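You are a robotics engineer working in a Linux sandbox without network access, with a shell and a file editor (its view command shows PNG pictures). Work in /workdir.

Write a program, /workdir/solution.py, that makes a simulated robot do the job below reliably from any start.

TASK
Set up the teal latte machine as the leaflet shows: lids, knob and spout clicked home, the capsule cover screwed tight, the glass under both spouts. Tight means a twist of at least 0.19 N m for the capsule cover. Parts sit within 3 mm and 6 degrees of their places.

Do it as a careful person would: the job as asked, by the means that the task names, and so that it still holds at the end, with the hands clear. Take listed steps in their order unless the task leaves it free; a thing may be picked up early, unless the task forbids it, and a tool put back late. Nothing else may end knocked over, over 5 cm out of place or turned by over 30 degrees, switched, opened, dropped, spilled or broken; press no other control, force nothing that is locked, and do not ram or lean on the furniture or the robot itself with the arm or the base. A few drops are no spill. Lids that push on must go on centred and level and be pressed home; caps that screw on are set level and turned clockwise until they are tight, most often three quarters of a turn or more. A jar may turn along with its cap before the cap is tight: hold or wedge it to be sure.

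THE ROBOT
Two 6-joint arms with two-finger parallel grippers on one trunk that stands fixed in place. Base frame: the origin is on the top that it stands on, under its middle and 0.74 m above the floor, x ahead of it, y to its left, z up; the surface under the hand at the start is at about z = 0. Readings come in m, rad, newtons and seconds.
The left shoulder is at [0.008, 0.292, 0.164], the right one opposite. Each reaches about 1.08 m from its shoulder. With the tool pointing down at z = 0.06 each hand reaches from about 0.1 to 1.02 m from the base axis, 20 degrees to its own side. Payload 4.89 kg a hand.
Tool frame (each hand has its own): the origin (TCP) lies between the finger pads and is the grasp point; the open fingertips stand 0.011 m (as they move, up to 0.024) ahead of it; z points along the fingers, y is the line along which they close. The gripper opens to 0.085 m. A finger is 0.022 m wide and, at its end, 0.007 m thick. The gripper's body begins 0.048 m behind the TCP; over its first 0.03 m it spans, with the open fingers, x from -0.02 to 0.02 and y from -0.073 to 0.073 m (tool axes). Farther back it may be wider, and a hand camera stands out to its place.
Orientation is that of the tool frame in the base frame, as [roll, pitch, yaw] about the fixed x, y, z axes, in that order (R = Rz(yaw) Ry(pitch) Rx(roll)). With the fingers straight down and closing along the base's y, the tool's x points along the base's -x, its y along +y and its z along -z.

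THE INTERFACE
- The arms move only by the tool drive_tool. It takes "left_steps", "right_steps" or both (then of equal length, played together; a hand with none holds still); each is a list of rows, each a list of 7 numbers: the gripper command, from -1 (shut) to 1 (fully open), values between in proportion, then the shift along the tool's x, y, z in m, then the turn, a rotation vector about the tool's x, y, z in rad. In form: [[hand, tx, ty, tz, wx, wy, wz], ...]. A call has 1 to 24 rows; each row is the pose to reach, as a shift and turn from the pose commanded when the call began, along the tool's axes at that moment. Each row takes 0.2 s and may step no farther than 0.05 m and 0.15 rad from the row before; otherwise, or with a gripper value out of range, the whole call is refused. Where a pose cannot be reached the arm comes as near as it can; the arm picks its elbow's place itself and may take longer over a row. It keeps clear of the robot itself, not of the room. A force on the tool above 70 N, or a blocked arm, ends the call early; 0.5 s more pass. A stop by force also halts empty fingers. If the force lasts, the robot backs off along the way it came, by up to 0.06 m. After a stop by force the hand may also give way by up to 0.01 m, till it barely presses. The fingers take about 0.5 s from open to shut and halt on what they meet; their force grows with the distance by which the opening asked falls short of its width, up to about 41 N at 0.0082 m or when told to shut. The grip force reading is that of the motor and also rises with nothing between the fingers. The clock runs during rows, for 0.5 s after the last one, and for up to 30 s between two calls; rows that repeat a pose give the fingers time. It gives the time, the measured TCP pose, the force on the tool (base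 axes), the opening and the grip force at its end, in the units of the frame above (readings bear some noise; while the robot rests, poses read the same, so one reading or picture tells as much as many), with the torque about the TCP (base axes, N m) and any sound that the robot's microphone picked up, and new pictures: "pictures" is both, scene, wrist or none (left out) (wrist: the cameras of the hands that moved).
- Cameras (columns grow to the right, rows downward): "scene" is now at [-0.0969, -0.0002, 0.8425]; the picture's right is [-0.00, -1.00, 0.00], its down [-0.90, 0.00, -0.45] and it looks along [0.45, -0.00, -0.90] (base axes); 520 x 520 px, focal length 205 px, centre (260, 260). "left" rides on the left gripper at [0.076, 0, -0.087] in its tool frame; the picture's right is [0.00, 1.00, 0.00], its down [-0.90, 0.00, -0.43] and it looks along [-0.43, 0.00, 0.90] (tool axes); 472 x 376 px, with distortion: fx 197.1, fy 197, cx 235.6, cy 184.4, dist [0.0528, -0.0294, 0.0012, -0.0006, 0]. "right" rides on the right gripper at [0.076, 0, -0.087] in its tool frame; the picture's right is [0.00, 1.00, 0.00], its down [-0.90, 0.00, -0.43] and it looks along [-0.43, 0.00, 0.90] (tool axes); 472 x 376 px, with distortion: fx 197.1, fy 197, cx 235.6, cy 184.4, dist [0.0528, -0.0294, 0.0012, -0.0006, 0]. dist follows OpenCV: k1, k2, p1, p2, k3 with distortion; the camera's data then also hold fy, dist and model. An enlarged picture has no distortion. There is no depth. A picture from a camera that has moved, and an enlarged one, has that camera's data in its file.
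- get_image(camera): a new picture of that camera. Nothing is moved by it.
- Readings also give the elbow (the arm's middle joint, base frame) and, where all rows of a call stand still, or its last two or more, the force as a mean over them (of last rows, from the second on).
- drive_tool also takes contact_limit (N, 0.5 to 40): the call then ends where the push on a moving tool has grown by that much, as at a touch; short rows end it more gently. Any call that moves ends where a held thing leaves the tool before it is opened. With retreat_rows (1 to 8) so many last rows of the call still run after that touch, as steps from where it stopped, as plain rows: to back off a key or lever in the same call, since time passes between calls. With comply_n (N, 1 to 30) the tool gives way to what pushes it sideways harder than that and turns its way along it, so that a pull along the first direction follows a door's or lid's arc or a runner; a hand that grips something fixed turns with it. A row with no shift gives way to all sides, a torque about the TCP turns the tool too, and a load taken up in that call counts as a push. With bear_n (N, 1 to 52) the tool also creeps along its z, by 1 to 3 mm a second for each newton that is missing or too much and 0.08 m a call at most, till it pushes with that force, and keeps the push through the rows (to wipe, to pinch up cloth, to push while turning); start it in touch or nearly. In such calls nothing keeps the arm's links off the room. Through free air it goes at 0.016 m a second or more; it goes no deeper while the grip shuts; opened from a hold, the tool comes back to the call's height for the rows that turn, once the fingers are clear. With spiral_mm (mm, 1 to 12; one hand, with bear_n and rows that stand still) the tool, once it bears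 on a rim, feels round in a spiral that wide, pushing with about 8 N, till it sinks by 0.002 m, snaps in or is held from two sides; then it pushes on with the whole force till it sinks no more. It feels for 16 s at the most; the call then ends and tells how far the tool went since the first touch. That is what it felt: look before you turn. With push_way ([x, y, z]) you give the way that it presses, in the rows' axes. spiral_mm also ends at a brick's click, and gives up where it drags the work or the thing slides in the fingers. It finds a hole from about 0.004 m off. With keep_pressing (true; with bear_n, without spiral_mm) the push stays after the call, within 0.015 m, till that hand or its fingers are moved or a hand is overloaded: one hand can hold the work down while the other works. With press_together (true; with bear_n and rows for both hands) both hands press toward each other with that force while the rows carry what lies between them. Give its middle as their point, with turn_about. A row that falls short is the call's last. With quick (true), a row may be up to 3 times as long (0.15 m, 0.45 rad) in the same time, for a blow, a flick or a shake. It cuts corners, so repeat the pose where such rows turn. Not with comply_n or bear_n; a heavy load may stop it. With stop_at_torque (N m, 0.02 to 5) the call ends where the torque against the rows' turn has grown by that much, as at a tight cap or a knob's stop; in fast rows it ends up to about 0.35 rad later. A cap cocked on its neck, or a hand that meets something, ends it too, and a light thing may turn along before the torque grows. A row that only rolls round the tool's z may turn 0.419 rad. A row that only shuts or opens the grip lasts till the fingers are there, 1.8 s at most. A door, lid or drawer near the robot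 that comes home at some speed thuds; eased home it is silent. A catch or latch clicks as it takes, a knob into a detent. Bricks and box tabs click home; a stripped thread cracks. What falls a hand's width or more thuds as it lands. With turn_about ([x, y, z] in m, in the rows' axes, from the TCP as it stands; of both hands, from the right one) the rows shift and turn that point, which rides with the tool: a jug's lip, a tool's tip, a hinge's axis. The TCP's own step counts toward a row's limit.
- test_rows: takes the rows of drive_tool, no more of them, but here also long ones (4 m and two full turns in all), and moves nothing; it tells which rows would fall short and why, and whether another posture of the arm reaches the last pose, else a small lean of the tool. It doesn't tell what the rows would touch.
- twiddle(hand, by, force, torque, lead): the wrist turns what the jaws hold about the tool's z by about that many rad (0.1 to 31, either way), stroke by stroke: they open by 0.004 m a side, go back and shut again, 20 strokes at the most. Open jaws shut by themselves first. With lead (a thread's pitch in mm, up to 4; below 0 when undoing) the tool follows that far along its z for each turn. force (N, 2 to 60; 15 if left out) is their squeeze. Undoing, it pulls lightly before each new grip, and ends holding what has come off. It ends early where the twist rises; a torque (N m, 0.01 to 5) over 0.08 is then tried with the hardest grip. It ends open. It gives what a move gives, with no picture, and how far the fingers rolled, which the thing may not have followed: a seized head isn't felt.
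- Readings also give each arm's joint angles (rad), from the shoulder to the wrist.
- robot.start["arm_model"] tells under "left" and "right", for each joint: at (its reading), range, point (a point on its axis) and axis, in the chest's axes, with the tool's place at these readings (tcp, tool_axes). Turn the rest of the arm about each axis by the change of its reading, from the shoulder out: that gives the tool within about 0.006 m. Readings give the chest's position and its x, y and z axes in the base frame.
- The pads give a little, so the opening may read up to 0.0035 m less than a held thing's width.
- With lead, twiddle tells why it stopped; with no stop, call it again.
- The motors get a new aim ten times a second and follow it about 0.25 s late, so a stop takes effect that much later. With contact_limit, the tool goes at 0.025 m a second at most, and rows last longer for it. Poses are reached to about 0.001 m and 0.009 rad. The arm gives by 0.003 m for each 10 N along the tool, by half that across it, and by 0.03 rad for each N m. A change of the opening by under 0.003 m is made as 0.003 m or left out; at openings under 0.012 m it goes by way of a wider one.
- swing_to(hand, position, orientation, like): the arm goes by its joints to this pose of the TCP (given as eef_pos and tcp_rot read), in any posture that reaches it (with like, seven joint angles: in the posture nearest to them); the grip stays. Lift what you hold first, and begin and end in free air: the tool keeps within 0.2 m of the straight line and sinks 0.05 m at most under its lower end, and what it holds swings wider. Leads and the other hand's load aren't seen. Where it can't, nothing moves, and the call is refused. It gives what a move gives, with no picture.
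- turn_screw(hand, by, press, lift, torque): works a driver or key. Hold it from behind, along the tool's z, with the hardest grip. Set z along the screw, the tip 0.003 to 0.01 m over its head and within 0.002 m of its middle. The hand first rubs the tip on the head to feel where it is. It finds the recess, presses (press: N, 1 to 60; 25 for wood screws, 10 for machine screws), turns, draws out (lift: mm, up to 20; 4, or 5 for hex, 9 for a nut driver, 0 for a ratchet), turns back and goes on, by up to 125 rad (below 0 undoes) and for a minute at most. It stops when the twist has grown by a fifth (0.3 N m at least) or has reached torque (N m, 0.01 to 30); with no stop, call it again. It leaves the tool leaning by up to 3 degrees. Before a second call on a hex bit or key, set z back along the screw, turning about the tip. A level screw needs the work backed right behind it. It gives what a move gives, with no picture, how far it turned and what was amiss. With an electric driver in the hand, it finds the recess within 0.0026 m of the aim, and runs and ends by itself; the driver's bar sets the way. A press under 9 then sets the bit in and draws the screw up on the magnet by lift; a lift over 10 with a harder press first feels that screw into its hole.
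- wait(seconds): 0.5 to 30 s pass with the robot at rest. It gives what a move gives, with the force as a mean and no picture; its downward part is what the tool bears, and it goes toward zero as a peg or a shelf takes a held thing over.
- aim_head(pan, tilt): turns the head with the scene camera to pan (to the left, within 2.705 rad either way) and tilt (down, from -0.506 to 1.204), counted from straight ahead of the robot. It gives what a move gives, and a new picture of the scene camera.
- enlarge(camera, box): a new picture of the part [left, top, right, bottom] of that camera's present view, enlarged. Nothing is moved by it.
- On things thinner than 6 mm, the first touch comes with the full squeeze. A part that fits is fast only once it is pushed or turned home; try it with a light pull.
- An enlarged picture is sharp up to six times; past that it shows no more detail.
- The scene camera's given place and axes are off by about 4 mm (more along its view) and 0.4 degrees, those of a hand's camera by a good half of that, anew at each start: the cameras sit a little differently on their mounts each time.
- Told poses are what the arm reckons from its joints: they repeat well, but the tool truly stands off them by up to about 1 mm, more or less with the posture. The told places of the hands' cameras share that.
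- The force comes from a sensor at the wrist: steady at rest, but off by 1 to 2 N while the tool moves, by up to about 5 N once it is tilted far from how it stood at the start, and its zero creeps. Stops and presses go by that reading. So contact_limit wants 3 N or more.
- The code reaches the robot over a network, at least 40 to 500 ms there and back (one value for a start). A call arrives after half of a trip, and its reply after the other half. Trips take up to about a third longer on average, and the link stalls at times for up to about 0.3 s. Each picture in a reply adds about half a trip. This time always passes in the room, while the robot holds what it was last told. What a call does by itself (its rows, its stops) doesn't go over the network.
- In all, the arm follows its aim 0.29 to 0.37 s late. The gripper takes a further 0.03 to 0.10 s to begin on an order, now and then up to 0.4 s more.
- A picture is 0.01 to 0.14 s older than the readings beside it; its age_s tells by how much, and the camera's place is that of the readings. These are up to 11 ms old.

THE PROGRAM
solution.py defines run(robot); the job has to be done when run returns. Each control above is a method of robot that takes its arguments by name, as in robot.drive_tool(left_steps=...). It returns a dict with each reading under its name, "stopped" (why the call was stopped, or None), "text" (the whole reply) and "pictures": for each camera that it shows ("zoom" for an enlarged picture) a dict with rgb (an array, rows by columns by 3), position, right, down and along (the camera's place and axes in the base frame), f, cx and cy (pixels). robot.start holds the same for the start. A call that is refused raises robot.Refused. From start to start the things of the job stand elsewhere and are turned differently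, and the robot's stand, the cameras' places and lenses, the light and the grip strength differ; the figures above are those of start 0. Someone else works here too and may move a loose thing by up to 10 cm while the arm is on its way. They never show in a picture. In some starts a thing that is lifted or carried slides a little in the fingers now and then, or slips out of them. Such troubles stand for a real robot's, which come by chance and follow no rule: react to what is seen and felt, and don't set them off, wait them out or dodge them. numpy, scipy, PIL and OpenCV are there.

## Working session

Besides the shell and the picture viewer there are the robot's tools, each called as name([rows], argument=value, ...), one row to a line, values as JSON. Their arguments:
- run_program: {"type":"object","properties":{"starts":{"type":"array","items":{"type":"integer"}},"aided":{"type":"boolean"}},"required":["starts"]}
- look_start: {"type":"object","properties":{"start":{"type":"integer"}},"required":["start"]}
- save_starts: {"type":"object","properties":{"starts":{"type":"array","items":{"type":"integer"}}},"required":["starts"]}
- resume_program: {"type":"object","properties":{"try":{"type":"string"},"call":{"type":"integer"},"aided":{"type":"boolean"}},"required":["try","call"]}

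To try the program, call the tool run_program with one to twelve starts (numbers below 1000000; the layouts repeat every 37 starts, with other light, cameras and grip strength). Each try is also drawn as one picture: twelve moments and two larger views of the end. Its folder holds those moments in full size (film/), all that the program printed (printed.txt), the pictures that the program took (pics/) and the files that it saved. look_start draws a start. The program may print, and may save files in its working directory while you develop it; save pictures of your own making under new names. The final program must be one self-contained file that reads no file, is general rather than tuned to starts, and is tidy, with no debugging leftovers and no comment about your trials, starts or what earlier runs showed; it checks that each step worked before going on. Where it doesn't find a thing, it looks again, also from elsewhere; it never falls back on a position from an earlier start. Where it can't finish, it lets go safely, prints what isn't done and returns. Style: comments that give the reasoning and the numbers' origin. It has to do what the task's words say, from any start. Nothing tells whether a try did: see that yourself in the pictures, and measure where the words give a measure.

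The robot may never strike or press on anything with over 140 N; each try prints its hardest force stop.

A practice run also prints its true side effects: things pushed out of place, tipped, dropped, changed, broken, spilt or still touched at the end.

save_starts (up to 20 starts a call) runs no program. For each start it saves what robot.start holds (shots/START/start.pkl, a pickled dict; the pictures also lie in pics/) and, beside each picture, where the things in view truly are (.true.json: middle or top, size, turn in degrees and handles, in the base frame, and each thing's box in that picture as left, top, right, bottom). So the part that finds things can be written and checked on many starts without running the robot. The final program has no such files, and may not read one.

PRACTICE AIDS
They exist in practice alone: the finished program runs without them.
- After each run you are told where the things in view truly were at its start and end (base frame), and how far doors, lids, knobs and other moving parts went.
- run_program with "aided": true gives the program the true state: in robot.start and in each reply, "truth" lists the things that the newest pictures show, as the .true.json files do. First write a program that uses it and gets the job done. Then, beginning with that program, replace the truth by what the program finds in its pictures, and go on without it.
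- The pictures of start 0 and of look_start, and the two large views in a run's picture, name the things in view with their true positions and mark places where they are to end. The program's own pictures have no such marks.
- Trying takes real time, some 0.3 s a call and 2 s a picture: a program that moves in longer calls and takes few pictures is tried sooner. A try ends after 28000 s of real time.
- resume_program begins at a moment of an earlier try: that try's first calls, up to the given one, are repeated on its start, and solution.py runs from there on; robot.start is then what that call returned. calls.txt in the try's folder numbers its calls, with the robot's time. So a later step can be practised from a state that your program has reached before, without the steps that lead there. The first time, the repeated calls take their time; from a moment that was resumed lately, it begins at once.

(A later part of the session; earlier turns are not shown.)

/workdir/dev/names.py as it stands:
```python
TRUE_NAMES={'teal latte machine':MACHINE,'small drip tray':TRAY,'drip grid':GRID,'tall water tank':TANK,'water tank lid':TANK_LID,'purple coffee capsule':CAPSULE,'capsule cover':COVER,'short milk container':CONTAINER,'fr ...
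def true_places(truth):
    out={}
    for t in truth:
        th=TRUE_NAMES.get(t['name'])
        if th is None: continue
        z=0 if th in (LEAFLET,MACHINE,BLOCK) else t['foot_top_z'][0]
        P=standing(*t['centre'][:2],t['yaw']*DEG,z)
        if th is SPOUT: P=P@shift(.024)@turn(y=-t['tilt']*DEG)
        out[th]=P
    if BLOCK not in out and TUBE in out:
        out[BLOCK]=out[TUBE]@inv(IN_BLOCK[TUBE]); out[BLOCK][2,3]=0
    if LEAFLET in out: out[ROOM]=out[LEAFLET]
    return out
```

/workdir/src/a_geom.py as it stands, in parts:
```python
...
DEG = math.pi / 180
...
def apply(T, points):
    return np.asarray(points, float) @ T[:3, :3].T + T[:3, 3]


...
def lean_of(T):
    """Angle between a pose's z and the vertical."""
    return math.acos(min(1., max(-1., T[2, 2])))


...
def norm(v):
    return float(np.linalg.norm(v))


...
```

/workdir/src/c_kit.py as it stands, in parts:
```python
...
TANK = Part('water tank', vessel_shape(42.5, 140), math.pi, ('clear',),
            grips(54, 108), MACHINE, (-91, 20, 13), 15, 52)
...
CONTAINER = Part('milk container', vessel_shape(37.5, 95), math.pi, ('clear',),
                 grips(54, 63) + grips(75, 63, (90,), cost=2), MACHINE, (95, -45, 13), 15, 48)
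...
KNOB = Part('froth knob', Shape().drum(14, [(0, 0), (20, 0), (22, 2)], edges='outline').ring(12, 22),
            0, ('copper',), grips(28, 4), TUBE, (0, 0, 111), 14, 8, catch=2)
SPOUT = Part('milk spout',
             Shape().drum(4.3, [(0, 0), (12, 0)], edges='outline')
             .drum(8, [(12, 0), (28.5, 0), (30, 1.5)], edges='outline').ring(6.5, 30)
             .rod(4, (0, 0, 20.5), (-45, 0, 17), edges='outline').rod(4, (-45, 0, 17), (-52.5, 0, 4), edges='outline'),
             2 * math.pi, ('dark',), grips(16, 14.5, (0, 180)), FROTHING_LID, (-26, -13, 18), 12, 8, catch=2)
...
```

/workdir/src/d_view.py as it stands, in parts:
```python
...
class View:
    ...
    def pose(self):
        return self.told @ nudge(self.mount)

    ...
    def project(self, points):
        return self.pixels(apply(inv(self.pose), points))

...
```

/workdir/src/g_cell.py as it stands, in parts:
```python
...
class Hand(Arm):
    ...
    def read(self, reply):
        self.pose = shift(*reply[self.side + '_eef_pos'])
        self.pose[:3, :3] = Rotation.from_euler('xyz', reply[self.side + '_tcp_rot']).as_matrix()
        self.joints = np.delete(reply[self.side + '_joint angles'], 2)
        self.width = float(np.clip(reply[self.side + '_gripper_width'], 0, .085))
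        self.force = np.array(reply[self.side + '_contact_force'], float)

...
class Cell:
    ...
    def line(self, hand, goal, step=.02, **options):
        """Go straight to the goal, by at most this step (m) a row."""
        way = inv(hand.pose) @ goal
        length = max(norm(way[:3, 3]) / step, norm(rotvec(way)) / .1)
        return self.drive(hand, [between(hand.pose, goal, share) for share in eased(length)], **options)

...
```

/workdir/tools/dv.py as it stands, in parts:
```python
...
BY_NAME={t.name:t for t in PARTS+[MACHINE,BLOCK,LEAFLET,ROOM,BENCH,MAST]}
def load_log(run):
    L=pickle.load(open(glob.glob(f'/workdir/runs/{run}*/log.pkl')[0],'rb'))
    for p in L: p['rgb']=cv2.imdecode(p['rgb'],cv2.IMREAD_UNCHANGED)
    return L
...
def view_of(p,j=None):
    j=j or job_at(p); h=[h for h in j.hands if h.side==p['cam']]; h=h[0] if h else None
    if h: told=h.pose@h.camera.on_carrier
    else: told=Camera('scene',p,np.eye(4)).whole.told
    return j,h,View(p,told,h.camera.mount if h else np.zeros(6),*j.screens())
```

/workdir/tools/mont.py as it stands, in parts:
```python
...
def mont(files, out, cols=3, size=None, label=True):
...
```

```bash
cd /workdir && ls start0/pics shots/0 shots/0/pics; python3 -c "
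import json
d=json.load(open('shots/0/pics/000_scene.true.json'))
print(type(d)); 
for t in (d if isinstance(d,list) else d.get('things',d)): print(t)
" | cut -c1-260; cat runs/008_start9/calls.txt | tail -3
```

```text
shots/0:
pics
start.pkl

shots/0/pics:
000_left.json
000_left.png
000_left.true.json
000_right.json
000_right.png
000_right.true.json
000_scene.json
000_scene.png
000_scene.true.json

start0/pics:
000_left.json
000_left.png
000_right.json
000_right.png
000_scene.json
000_scene.png
<class 'dict'>
{'name': 'teal latte machine', 'centre': [0.373, -0.061, 0.092], 'size': [0.286, 0.17, 0.183], 'yaw': -94.0, 'tilt': 0, 'foot_top_z': [0.0, 0.183], 'box': [240, 213, 305, 269]}
{'name': 'small drip tray', 'centre': [0.122, -0.079, 0.012], 'size': [0.056, 0.074, 0.024], 'yaw': -168.0, 'tilt': 0, 'foot_top_z': [0.0, 0.024], 'box': [269, 294, 290, 312]}
{'name': 'drip grid', 'centre': [0.526, 0.214, 0.007], 'size': [0.056, 0.074, 0.014], 'yaw': 114.0, 'tilt': 0, 'foot_top_z': [0.0, 0.014], 'box': [209, 216, 225, 232]}
{'name': 'tall water tank', 'centre': [0.259, 0.342, 0.07], 'size': [0.085, 0.054, 0.14], 'yaw': -142.0, 'tilt': 0, 'foot_top_z': [0.0, 0.14], 'box': [161, 249, 193, 284]}
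{'name': 'short milk container', 'centre': [0.468, -0.384, 0.048], 'size': [0.075, 0.054, 0.095], 'yaw': 72.0, 'tilt': 0, 'foot_top_z': [0.0, 0.095], 'box': [329, 217, 354, 239]}
{'name': 'suction tube', 'centre': [0.273, -0.353, 0.069], 'size': [0.016, 0.016, 0.125], 'yaw': -79.0, 'tilt': 0, 'foot_top_z': [0.006, 0.131], 'box': [340, 255, 352, 268]}
{'name': 'latte glass', 'centre': [0.171, 0.129, 0.038], 'size': [0.055, 0.055, 0.076], 'yaw': -28.0, 'tilt': 0, 'foot_top_z': [0.0, 0.076], 'box': [220, 281, 235, 298]}
{'name': 'water tank lid', 'centre': [0.461, 0.332, 0.013], 'size': [0.086, 0.055, 0.026], 'yaw': -142.0, 'tilt': 0, 'foot_top_z': [0.0, 0.026], 'box': [182, 226, 201, 244]}
{'name': 'capsule cover', 'centre': [0.222, 0.027, 0.023], 'size': [0.055, 0.055, 0.046], 'yaw': -92.0, 'tilt': 0, 'foot_top_z': [0.0, 0.046], 'box': [247, 273, 260, 287]}
{'name': 'frothing lid', 'centre': [0.366, -0.378, 0.015], 'size': [0.076, 0.055, 0.03], 'yaw': 92.0, 'tilt': 0, 'foot_top_z': [0.0, 0.03], 'box': [331, 244, 352, 257]}
{'name': 'froth knob', 'centre': [0.251, -0.424, 0.011], 'size': [0.028, 0.028, 0.022], 'yaw': -26.0, 'tilt': 0, 'foot_top_z': [0.0, 0.022], 'box': [352, 270, 360, 278]}
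{'name': 'milk spout', 'centre': [0.259, -0.282, 0.038], 'size': [0.064, 0.016, 0.03], 'yaw': -79.0, 'tilt': 3, 'foot_top_z': [0.022, 0.055], 'box': [318, 266, 334, 273]}
{'name': 'leaflet', 'centre': [0.624, -0.07, 0.233], 'size': [0.42, 0.193, 0.265], 'yaw': -90.0, 'tilt': 0, 'foot_top_z': [0.1, 0.365], 'box': [222, 134, 333, 211]}
{'name': 'letter d', 'centre': [0.443, -0.546, 0.038], 'size': [0.034, 0.012, 0.057], 'yaw': -90.0, 'tilt': 0, 'foot_top_z': [0.009, 0.066], 'box': [370, 229, 381, 237]}
{'name': 'letter h', 'centre': [0.387, -0.546, 0.038], 'size': [0.034, 0.012, 0.057], 'yaw': -90.0, 'tilt': 0, 'foot_top_z': [0.009, 0.066], 'box': [373, 240, 386, 247]}
{'name': 'letter e', 'centre': [0.443, -0.592, 0.038], 'size': [0.034, 0.012, 0.057], 'yaw': -90.0, 'tilt': 0, 'foot_top_z': [0.009, 0.066], 'box': [380, 229, 392, 237]}
509 997.3 s drive_tool
510 997.7 s enlarge
511 1002.1 s drive_tool
```

View /workdir/runs/008_start9/film.png

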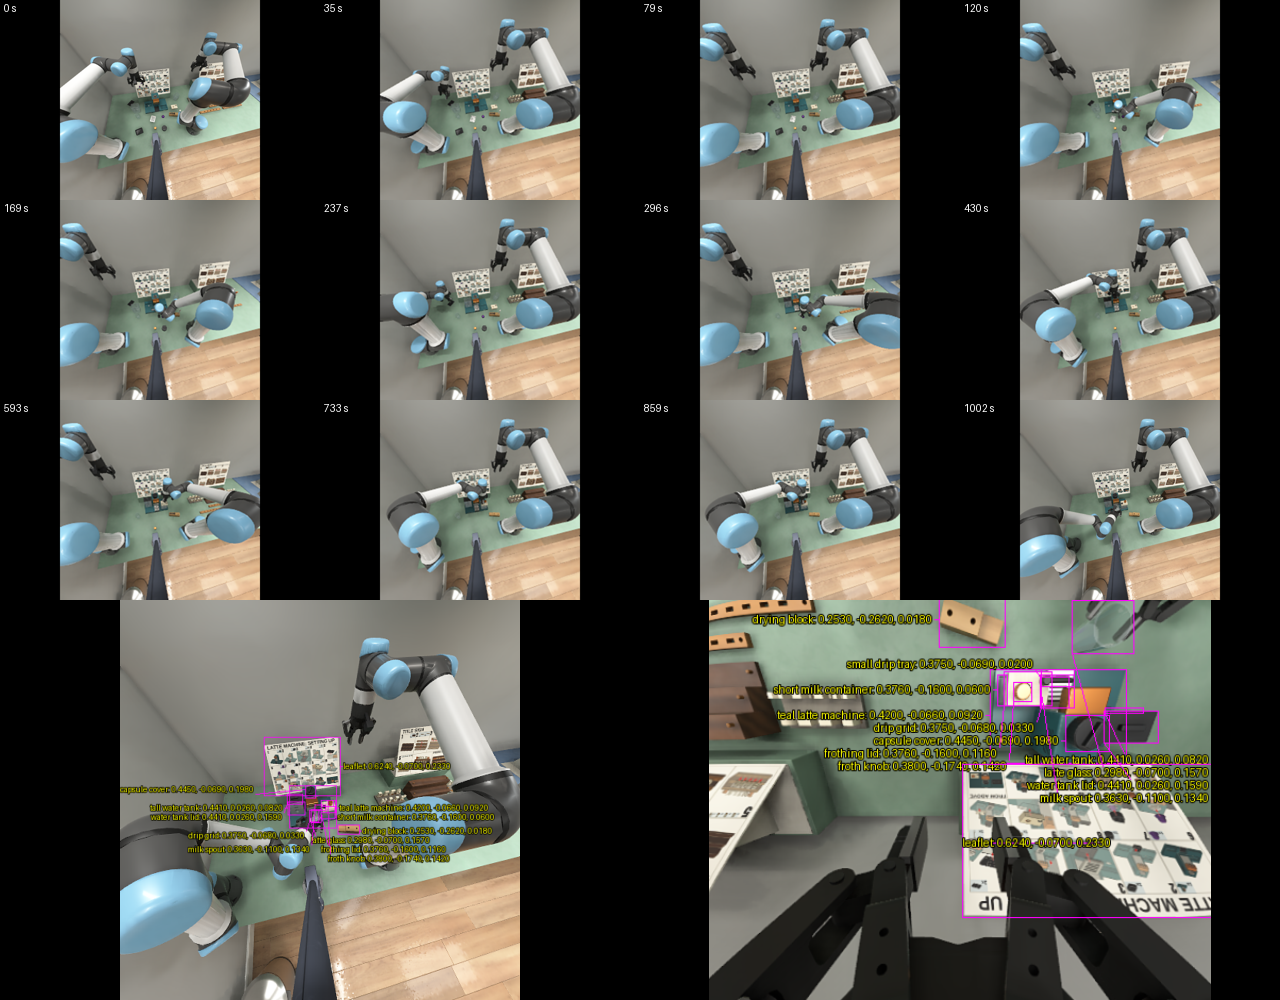

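```bash
cd /workdir && ls pics runs/002_start5 runs/002_start5/pics runs/003_start5/pics | head -90; cat tools/mont.py
```

```text
pics:
leaf.png
m.png

runs/002_start5:
calls.txt
film
film.png
pics
printed.txt
solution.py

runs/002_start5/pics:
000_left.json
000_left.png
000_right.json
000_right.png
000_scene.json
000_scene.png
001_zoom.json
001_zoom.png
002_zoom.json
002_zoom.png
003_zoom.json
003_zoom.png
004_zoom.json
004_zoom.png
005_zoom.json
005_zoom.png
006_zoom.json
006_zoom.png
007_zoom.json
007_zoom.png
008_zoom.json
008_zoom.png
009_zoom.json
009_zoom.png
010_zoom.json
010_zoom.png

runs/003_start5/pics:
000_left.json
000_left.png
000_right.json
000_right.png
000_scene.json
000_scene.png
005_left.json
005_left.png
006_zoom.json
006_zoom.png
007_zoom.json
007_zoom.png
008_zoom.json
008_zoom.png
009_zoom.json
009_zoom.png
011_left.json
011_left.png
013_zoom.json
013_zoom.png
014_zoom.json
014_zoom.png
015_zoom.json
015_zoom.png
016_zoom.json
016_zoom.png
018_left.json
018_left.png
020_zoom.json
020_zoom.png
021_zoom.json
021_zoom.png
022_zoom.json
022_zoom.png
023_zoom.json
023_zoom.png
025_left.json
025_left.png
027_zoom.json
027_zoom.png
028_zoom.json
028_zoom.png
029_zoom.json
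029_zoom.png
030_zoom.json
030_zoom.png
033_left.json
033_left.png
034_zoom.json
import sys
from PIL import Image, ImageDraw
def mont(files, out, cols=3, size=None, label=True):
    ims=[Image.open(f).convert('RGB') if isinstance(f,str) else f for f in files]
    if size: ims=[i.resize((size,int(i.height*size/i.width)),Image.LANCZOS) for i in ims]
    w=max(i.width for i in ims); h=max(i.height for i in ims)
    rows=(len(ims)+cols-1)//cols
    W=Image.new('RGB',(w*cols,h*rows))
    d=ImageDraw.Draw(W)
    for k,i in enumerate(ims):
        W.paste(i,(w*(k%cols),h*(k//cols)))
        if label and isinstance(files[k],str): d.text((w*(k%cols)+3,h*(k//cols)+3),files[k].split('/')[-1][:-4],fill=(255,255,0))
    W.save(out)
if __name__=='__main__':
    cols=int(sys.argv[1]); size=int(sys.argv[2])
    mont(sys.argv[3:],'pics/m.png',cols,size or None)
```

View /workdir/pics/leaf.png

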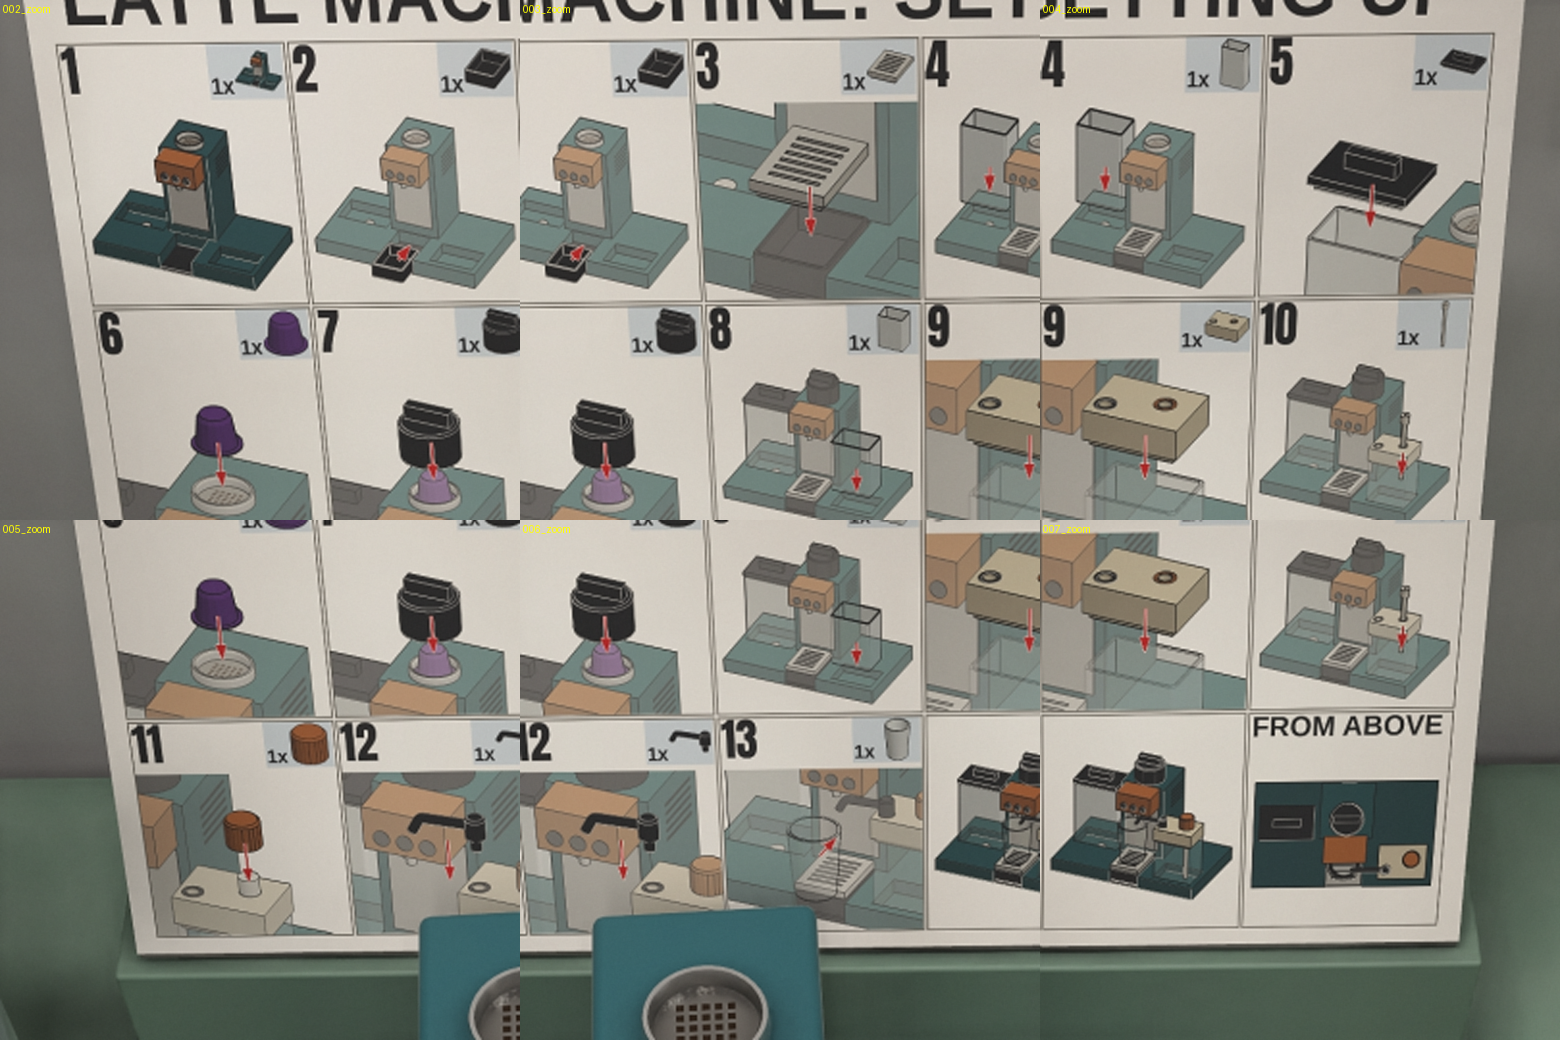

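```bash
cd /workdir && cat > dev/t15.py <<'E'
exec(open('/workdir/tools/dv.py').read())
ims=[]
for run in ('008_start9','008_start2','008_start6'):
    L=load_log(run)
    for name,part in (('tall water tank',TANK),('short milk container',CONTAINER),('froth knob',KNOB)):
        print(run,name,[L[k]['truth'][name]['yaw'] for k in (0,-1) if name in L[k]['truth']])
        for p in L:
            if p['stage']=='measure' and part.name in p['places']:
                j,h,v=view_of(p); P=true_places(p['truth'].values())[part]
                if norm((h.pose[:3,3]-P[:3,3])[:2])<.04 and P[2,3]<.003:
                    im=v.rgb.copy()
                    a,b=v.project(apply(P,[(0,-.027,part.height),(0,-.04,part.height)]))
                    cv2.line(im,tuple(a.astype(int)),tuple(b.astype(int)),(255,0,0),2)
                    ims.append(Image.fromarray(im)); break
mont(ims,'pics/m.png',3,472)
E
python3 dev/t15.py
```

```text
008_start9 tall water tank [-93.0, -90.0]
008_start9 short milk container [-57.0, -90.0]
008_start9 froth knob [-64.0, 164.0]
008_start2 tall water tank [167.0, 89.0]
008_start2 short milk container [174.0, 89.0]
008_start2 froth knob [-83.0, 44.0]
008_start6 tall water tank [168.0, 89.0]
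008_start6 short milk container [18.0, 89.0]
008_start6 froth knob [161.0, 117.0]
```

View /workdir/pics/m.png

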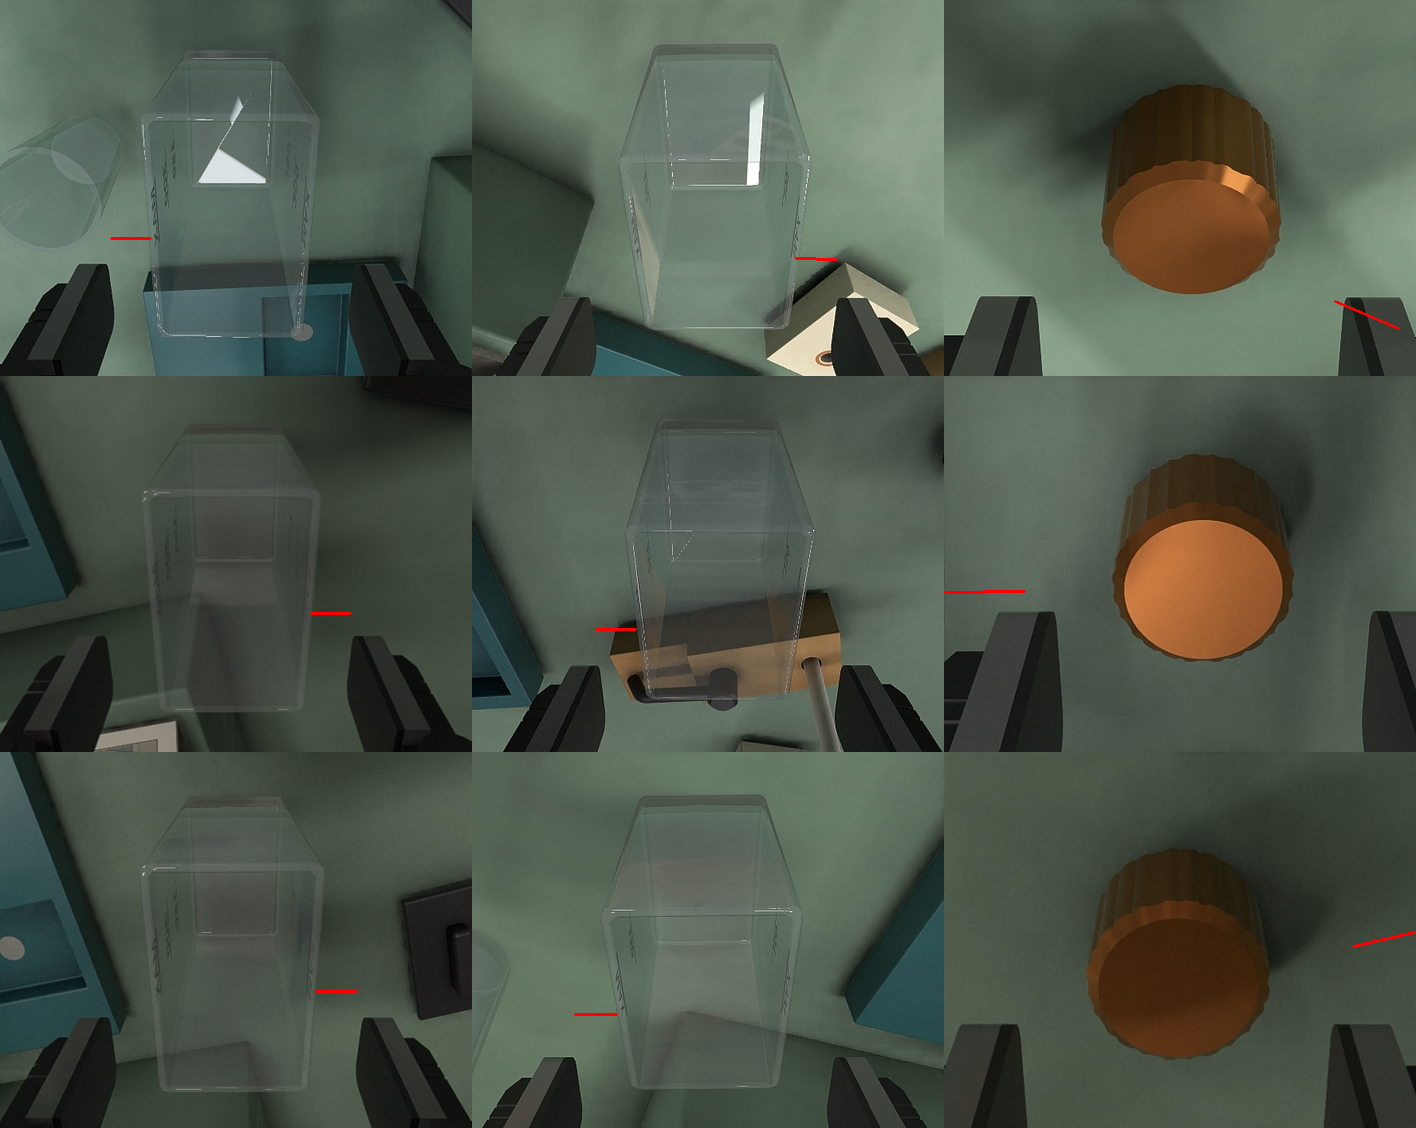

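```bash
cd /workdir && cat > dev/t16.py <<'E'
exec(open('/workdir/tools/dv.py').read())
REV={v.name:k for k,v in TRUE_NAMES.items()}
for run in sys.argv[1:]:
    L=load_log(run); first={}
    for p in L:
        for side,h in p['hands'].items():
            if h['load'] and p['stage']=='measure_load':
                name=h['load'][0]; t=p['truth'][REV[name]]; part=BY_NAME[name]
                pred=h['pose']@h['load'][1]
                c=apply(pred,(-.024 if part is SPOUT else 0,0,t['size'][2]/2))
                d=h['pose'][:3,:3].T@(np.array(t['centre'])-c)*1e3
                if norm(d)>2.2 and first.get(name,0)<2:
                    first[name]=first.get(name,0)+1
                    print(run,p['n'],name,'tool xyz',d,'world',(np.array(t['centre'])-c)*1e3,'tilt',t['tilt'],'pred lean',round(lean_of(pred)/DEG,1),'tool tilt',round(180-lean_of(h['pose'])/DEG))
E
python3 dev/t16.py 008_start9 008_start2 008_start6; grep -n -i "slid\|slip" runs/008*/printed.txt | head; cat runs/008_start9/calls.txt | sed -n 478,486p
```

```text
008_start9 76 drip tray tool xyz [-0.84  0.64  2.87] world [ 1.43  0.66 -2.62] tilt 3 pred lean 0.2 tool tilt 12
008_start9 183 capsule tool xyz [-0.91  0.41  3.89] world [ 0.52  0.82 -3.89] tilt 1 pred lean 0.4 tool tilt 1
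008_start9 259 frothing lid tool xyz [-0.09 -0.59  6.92] world [-0.62 -0.12 -6.91] tilt 0 pred lean 0.0 tool tilt 0
008_start9 339 milk spout tool xyz [ 1.51 -0.3  -2.43] world [0.15 1.64 2.35] tilt 3 pred lean 2.9 tool tilt 3
008_start9 341 milk spout tool xyz [ 1.58 -0.29 -2.64] world [-0.28  1.57  2.65] tilt 0 pred lean 0.2 tool tilt 0
008_start9 483 glass tool xyz [6.29 0.08 0.01] world [ 2.74 -1.62  5.42] tilt 2 pred lean 0.1 tool tilt 60
008_start9 486 glass tool xyz [ 5.8  -0.02 -0.43] world [ 2.24 -1.22  5.22] tilt 2 pred lean 0.1 tool tilt 60
008_start2 380 froth knob tool xyz [ 0.8  -0.21 -4.37] world [-0.41 -0.69  4.38] tilt 1 pred lean 0.2 tool tilt 0
008_start2 381 froth knob tool xyz [ 0.11  0.51 -4.38] world [-0.41  0.31  4.38] tilt 1 pred lean 0.2 tool tilt 0
008_start6 346 froth knob tool xyz [-0.02 -0.21 -4.61] world [-0.19 -0.11  4.61] tilt 0 pred lean 0.1 tool tilt 0
008_start6 347 froth knob tool xyz [-0.02 -0.21 -4.61] world [-0.19 -0.11  4.61] tilt 0 pred lean 0.1 tool tilt 0
runs/008_start2/printed.txt:25:#109 == slide_tray left
runs/008_start6/printed.txt:25:#106 == slide_tray right
runs/008_start9/printed.txt:16:#85 == slide_tray right
478 916.4 s drive_tool
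479 916.8 s enlarge
480 923.5 s drive_tool
481 929.3 s drive_tool
482 931.7 s drive_tool
483 932.0 s enlarge
484 936.5 s drive_tool
485 938.9 s drive_tool
486 939.3 s enlarge
```

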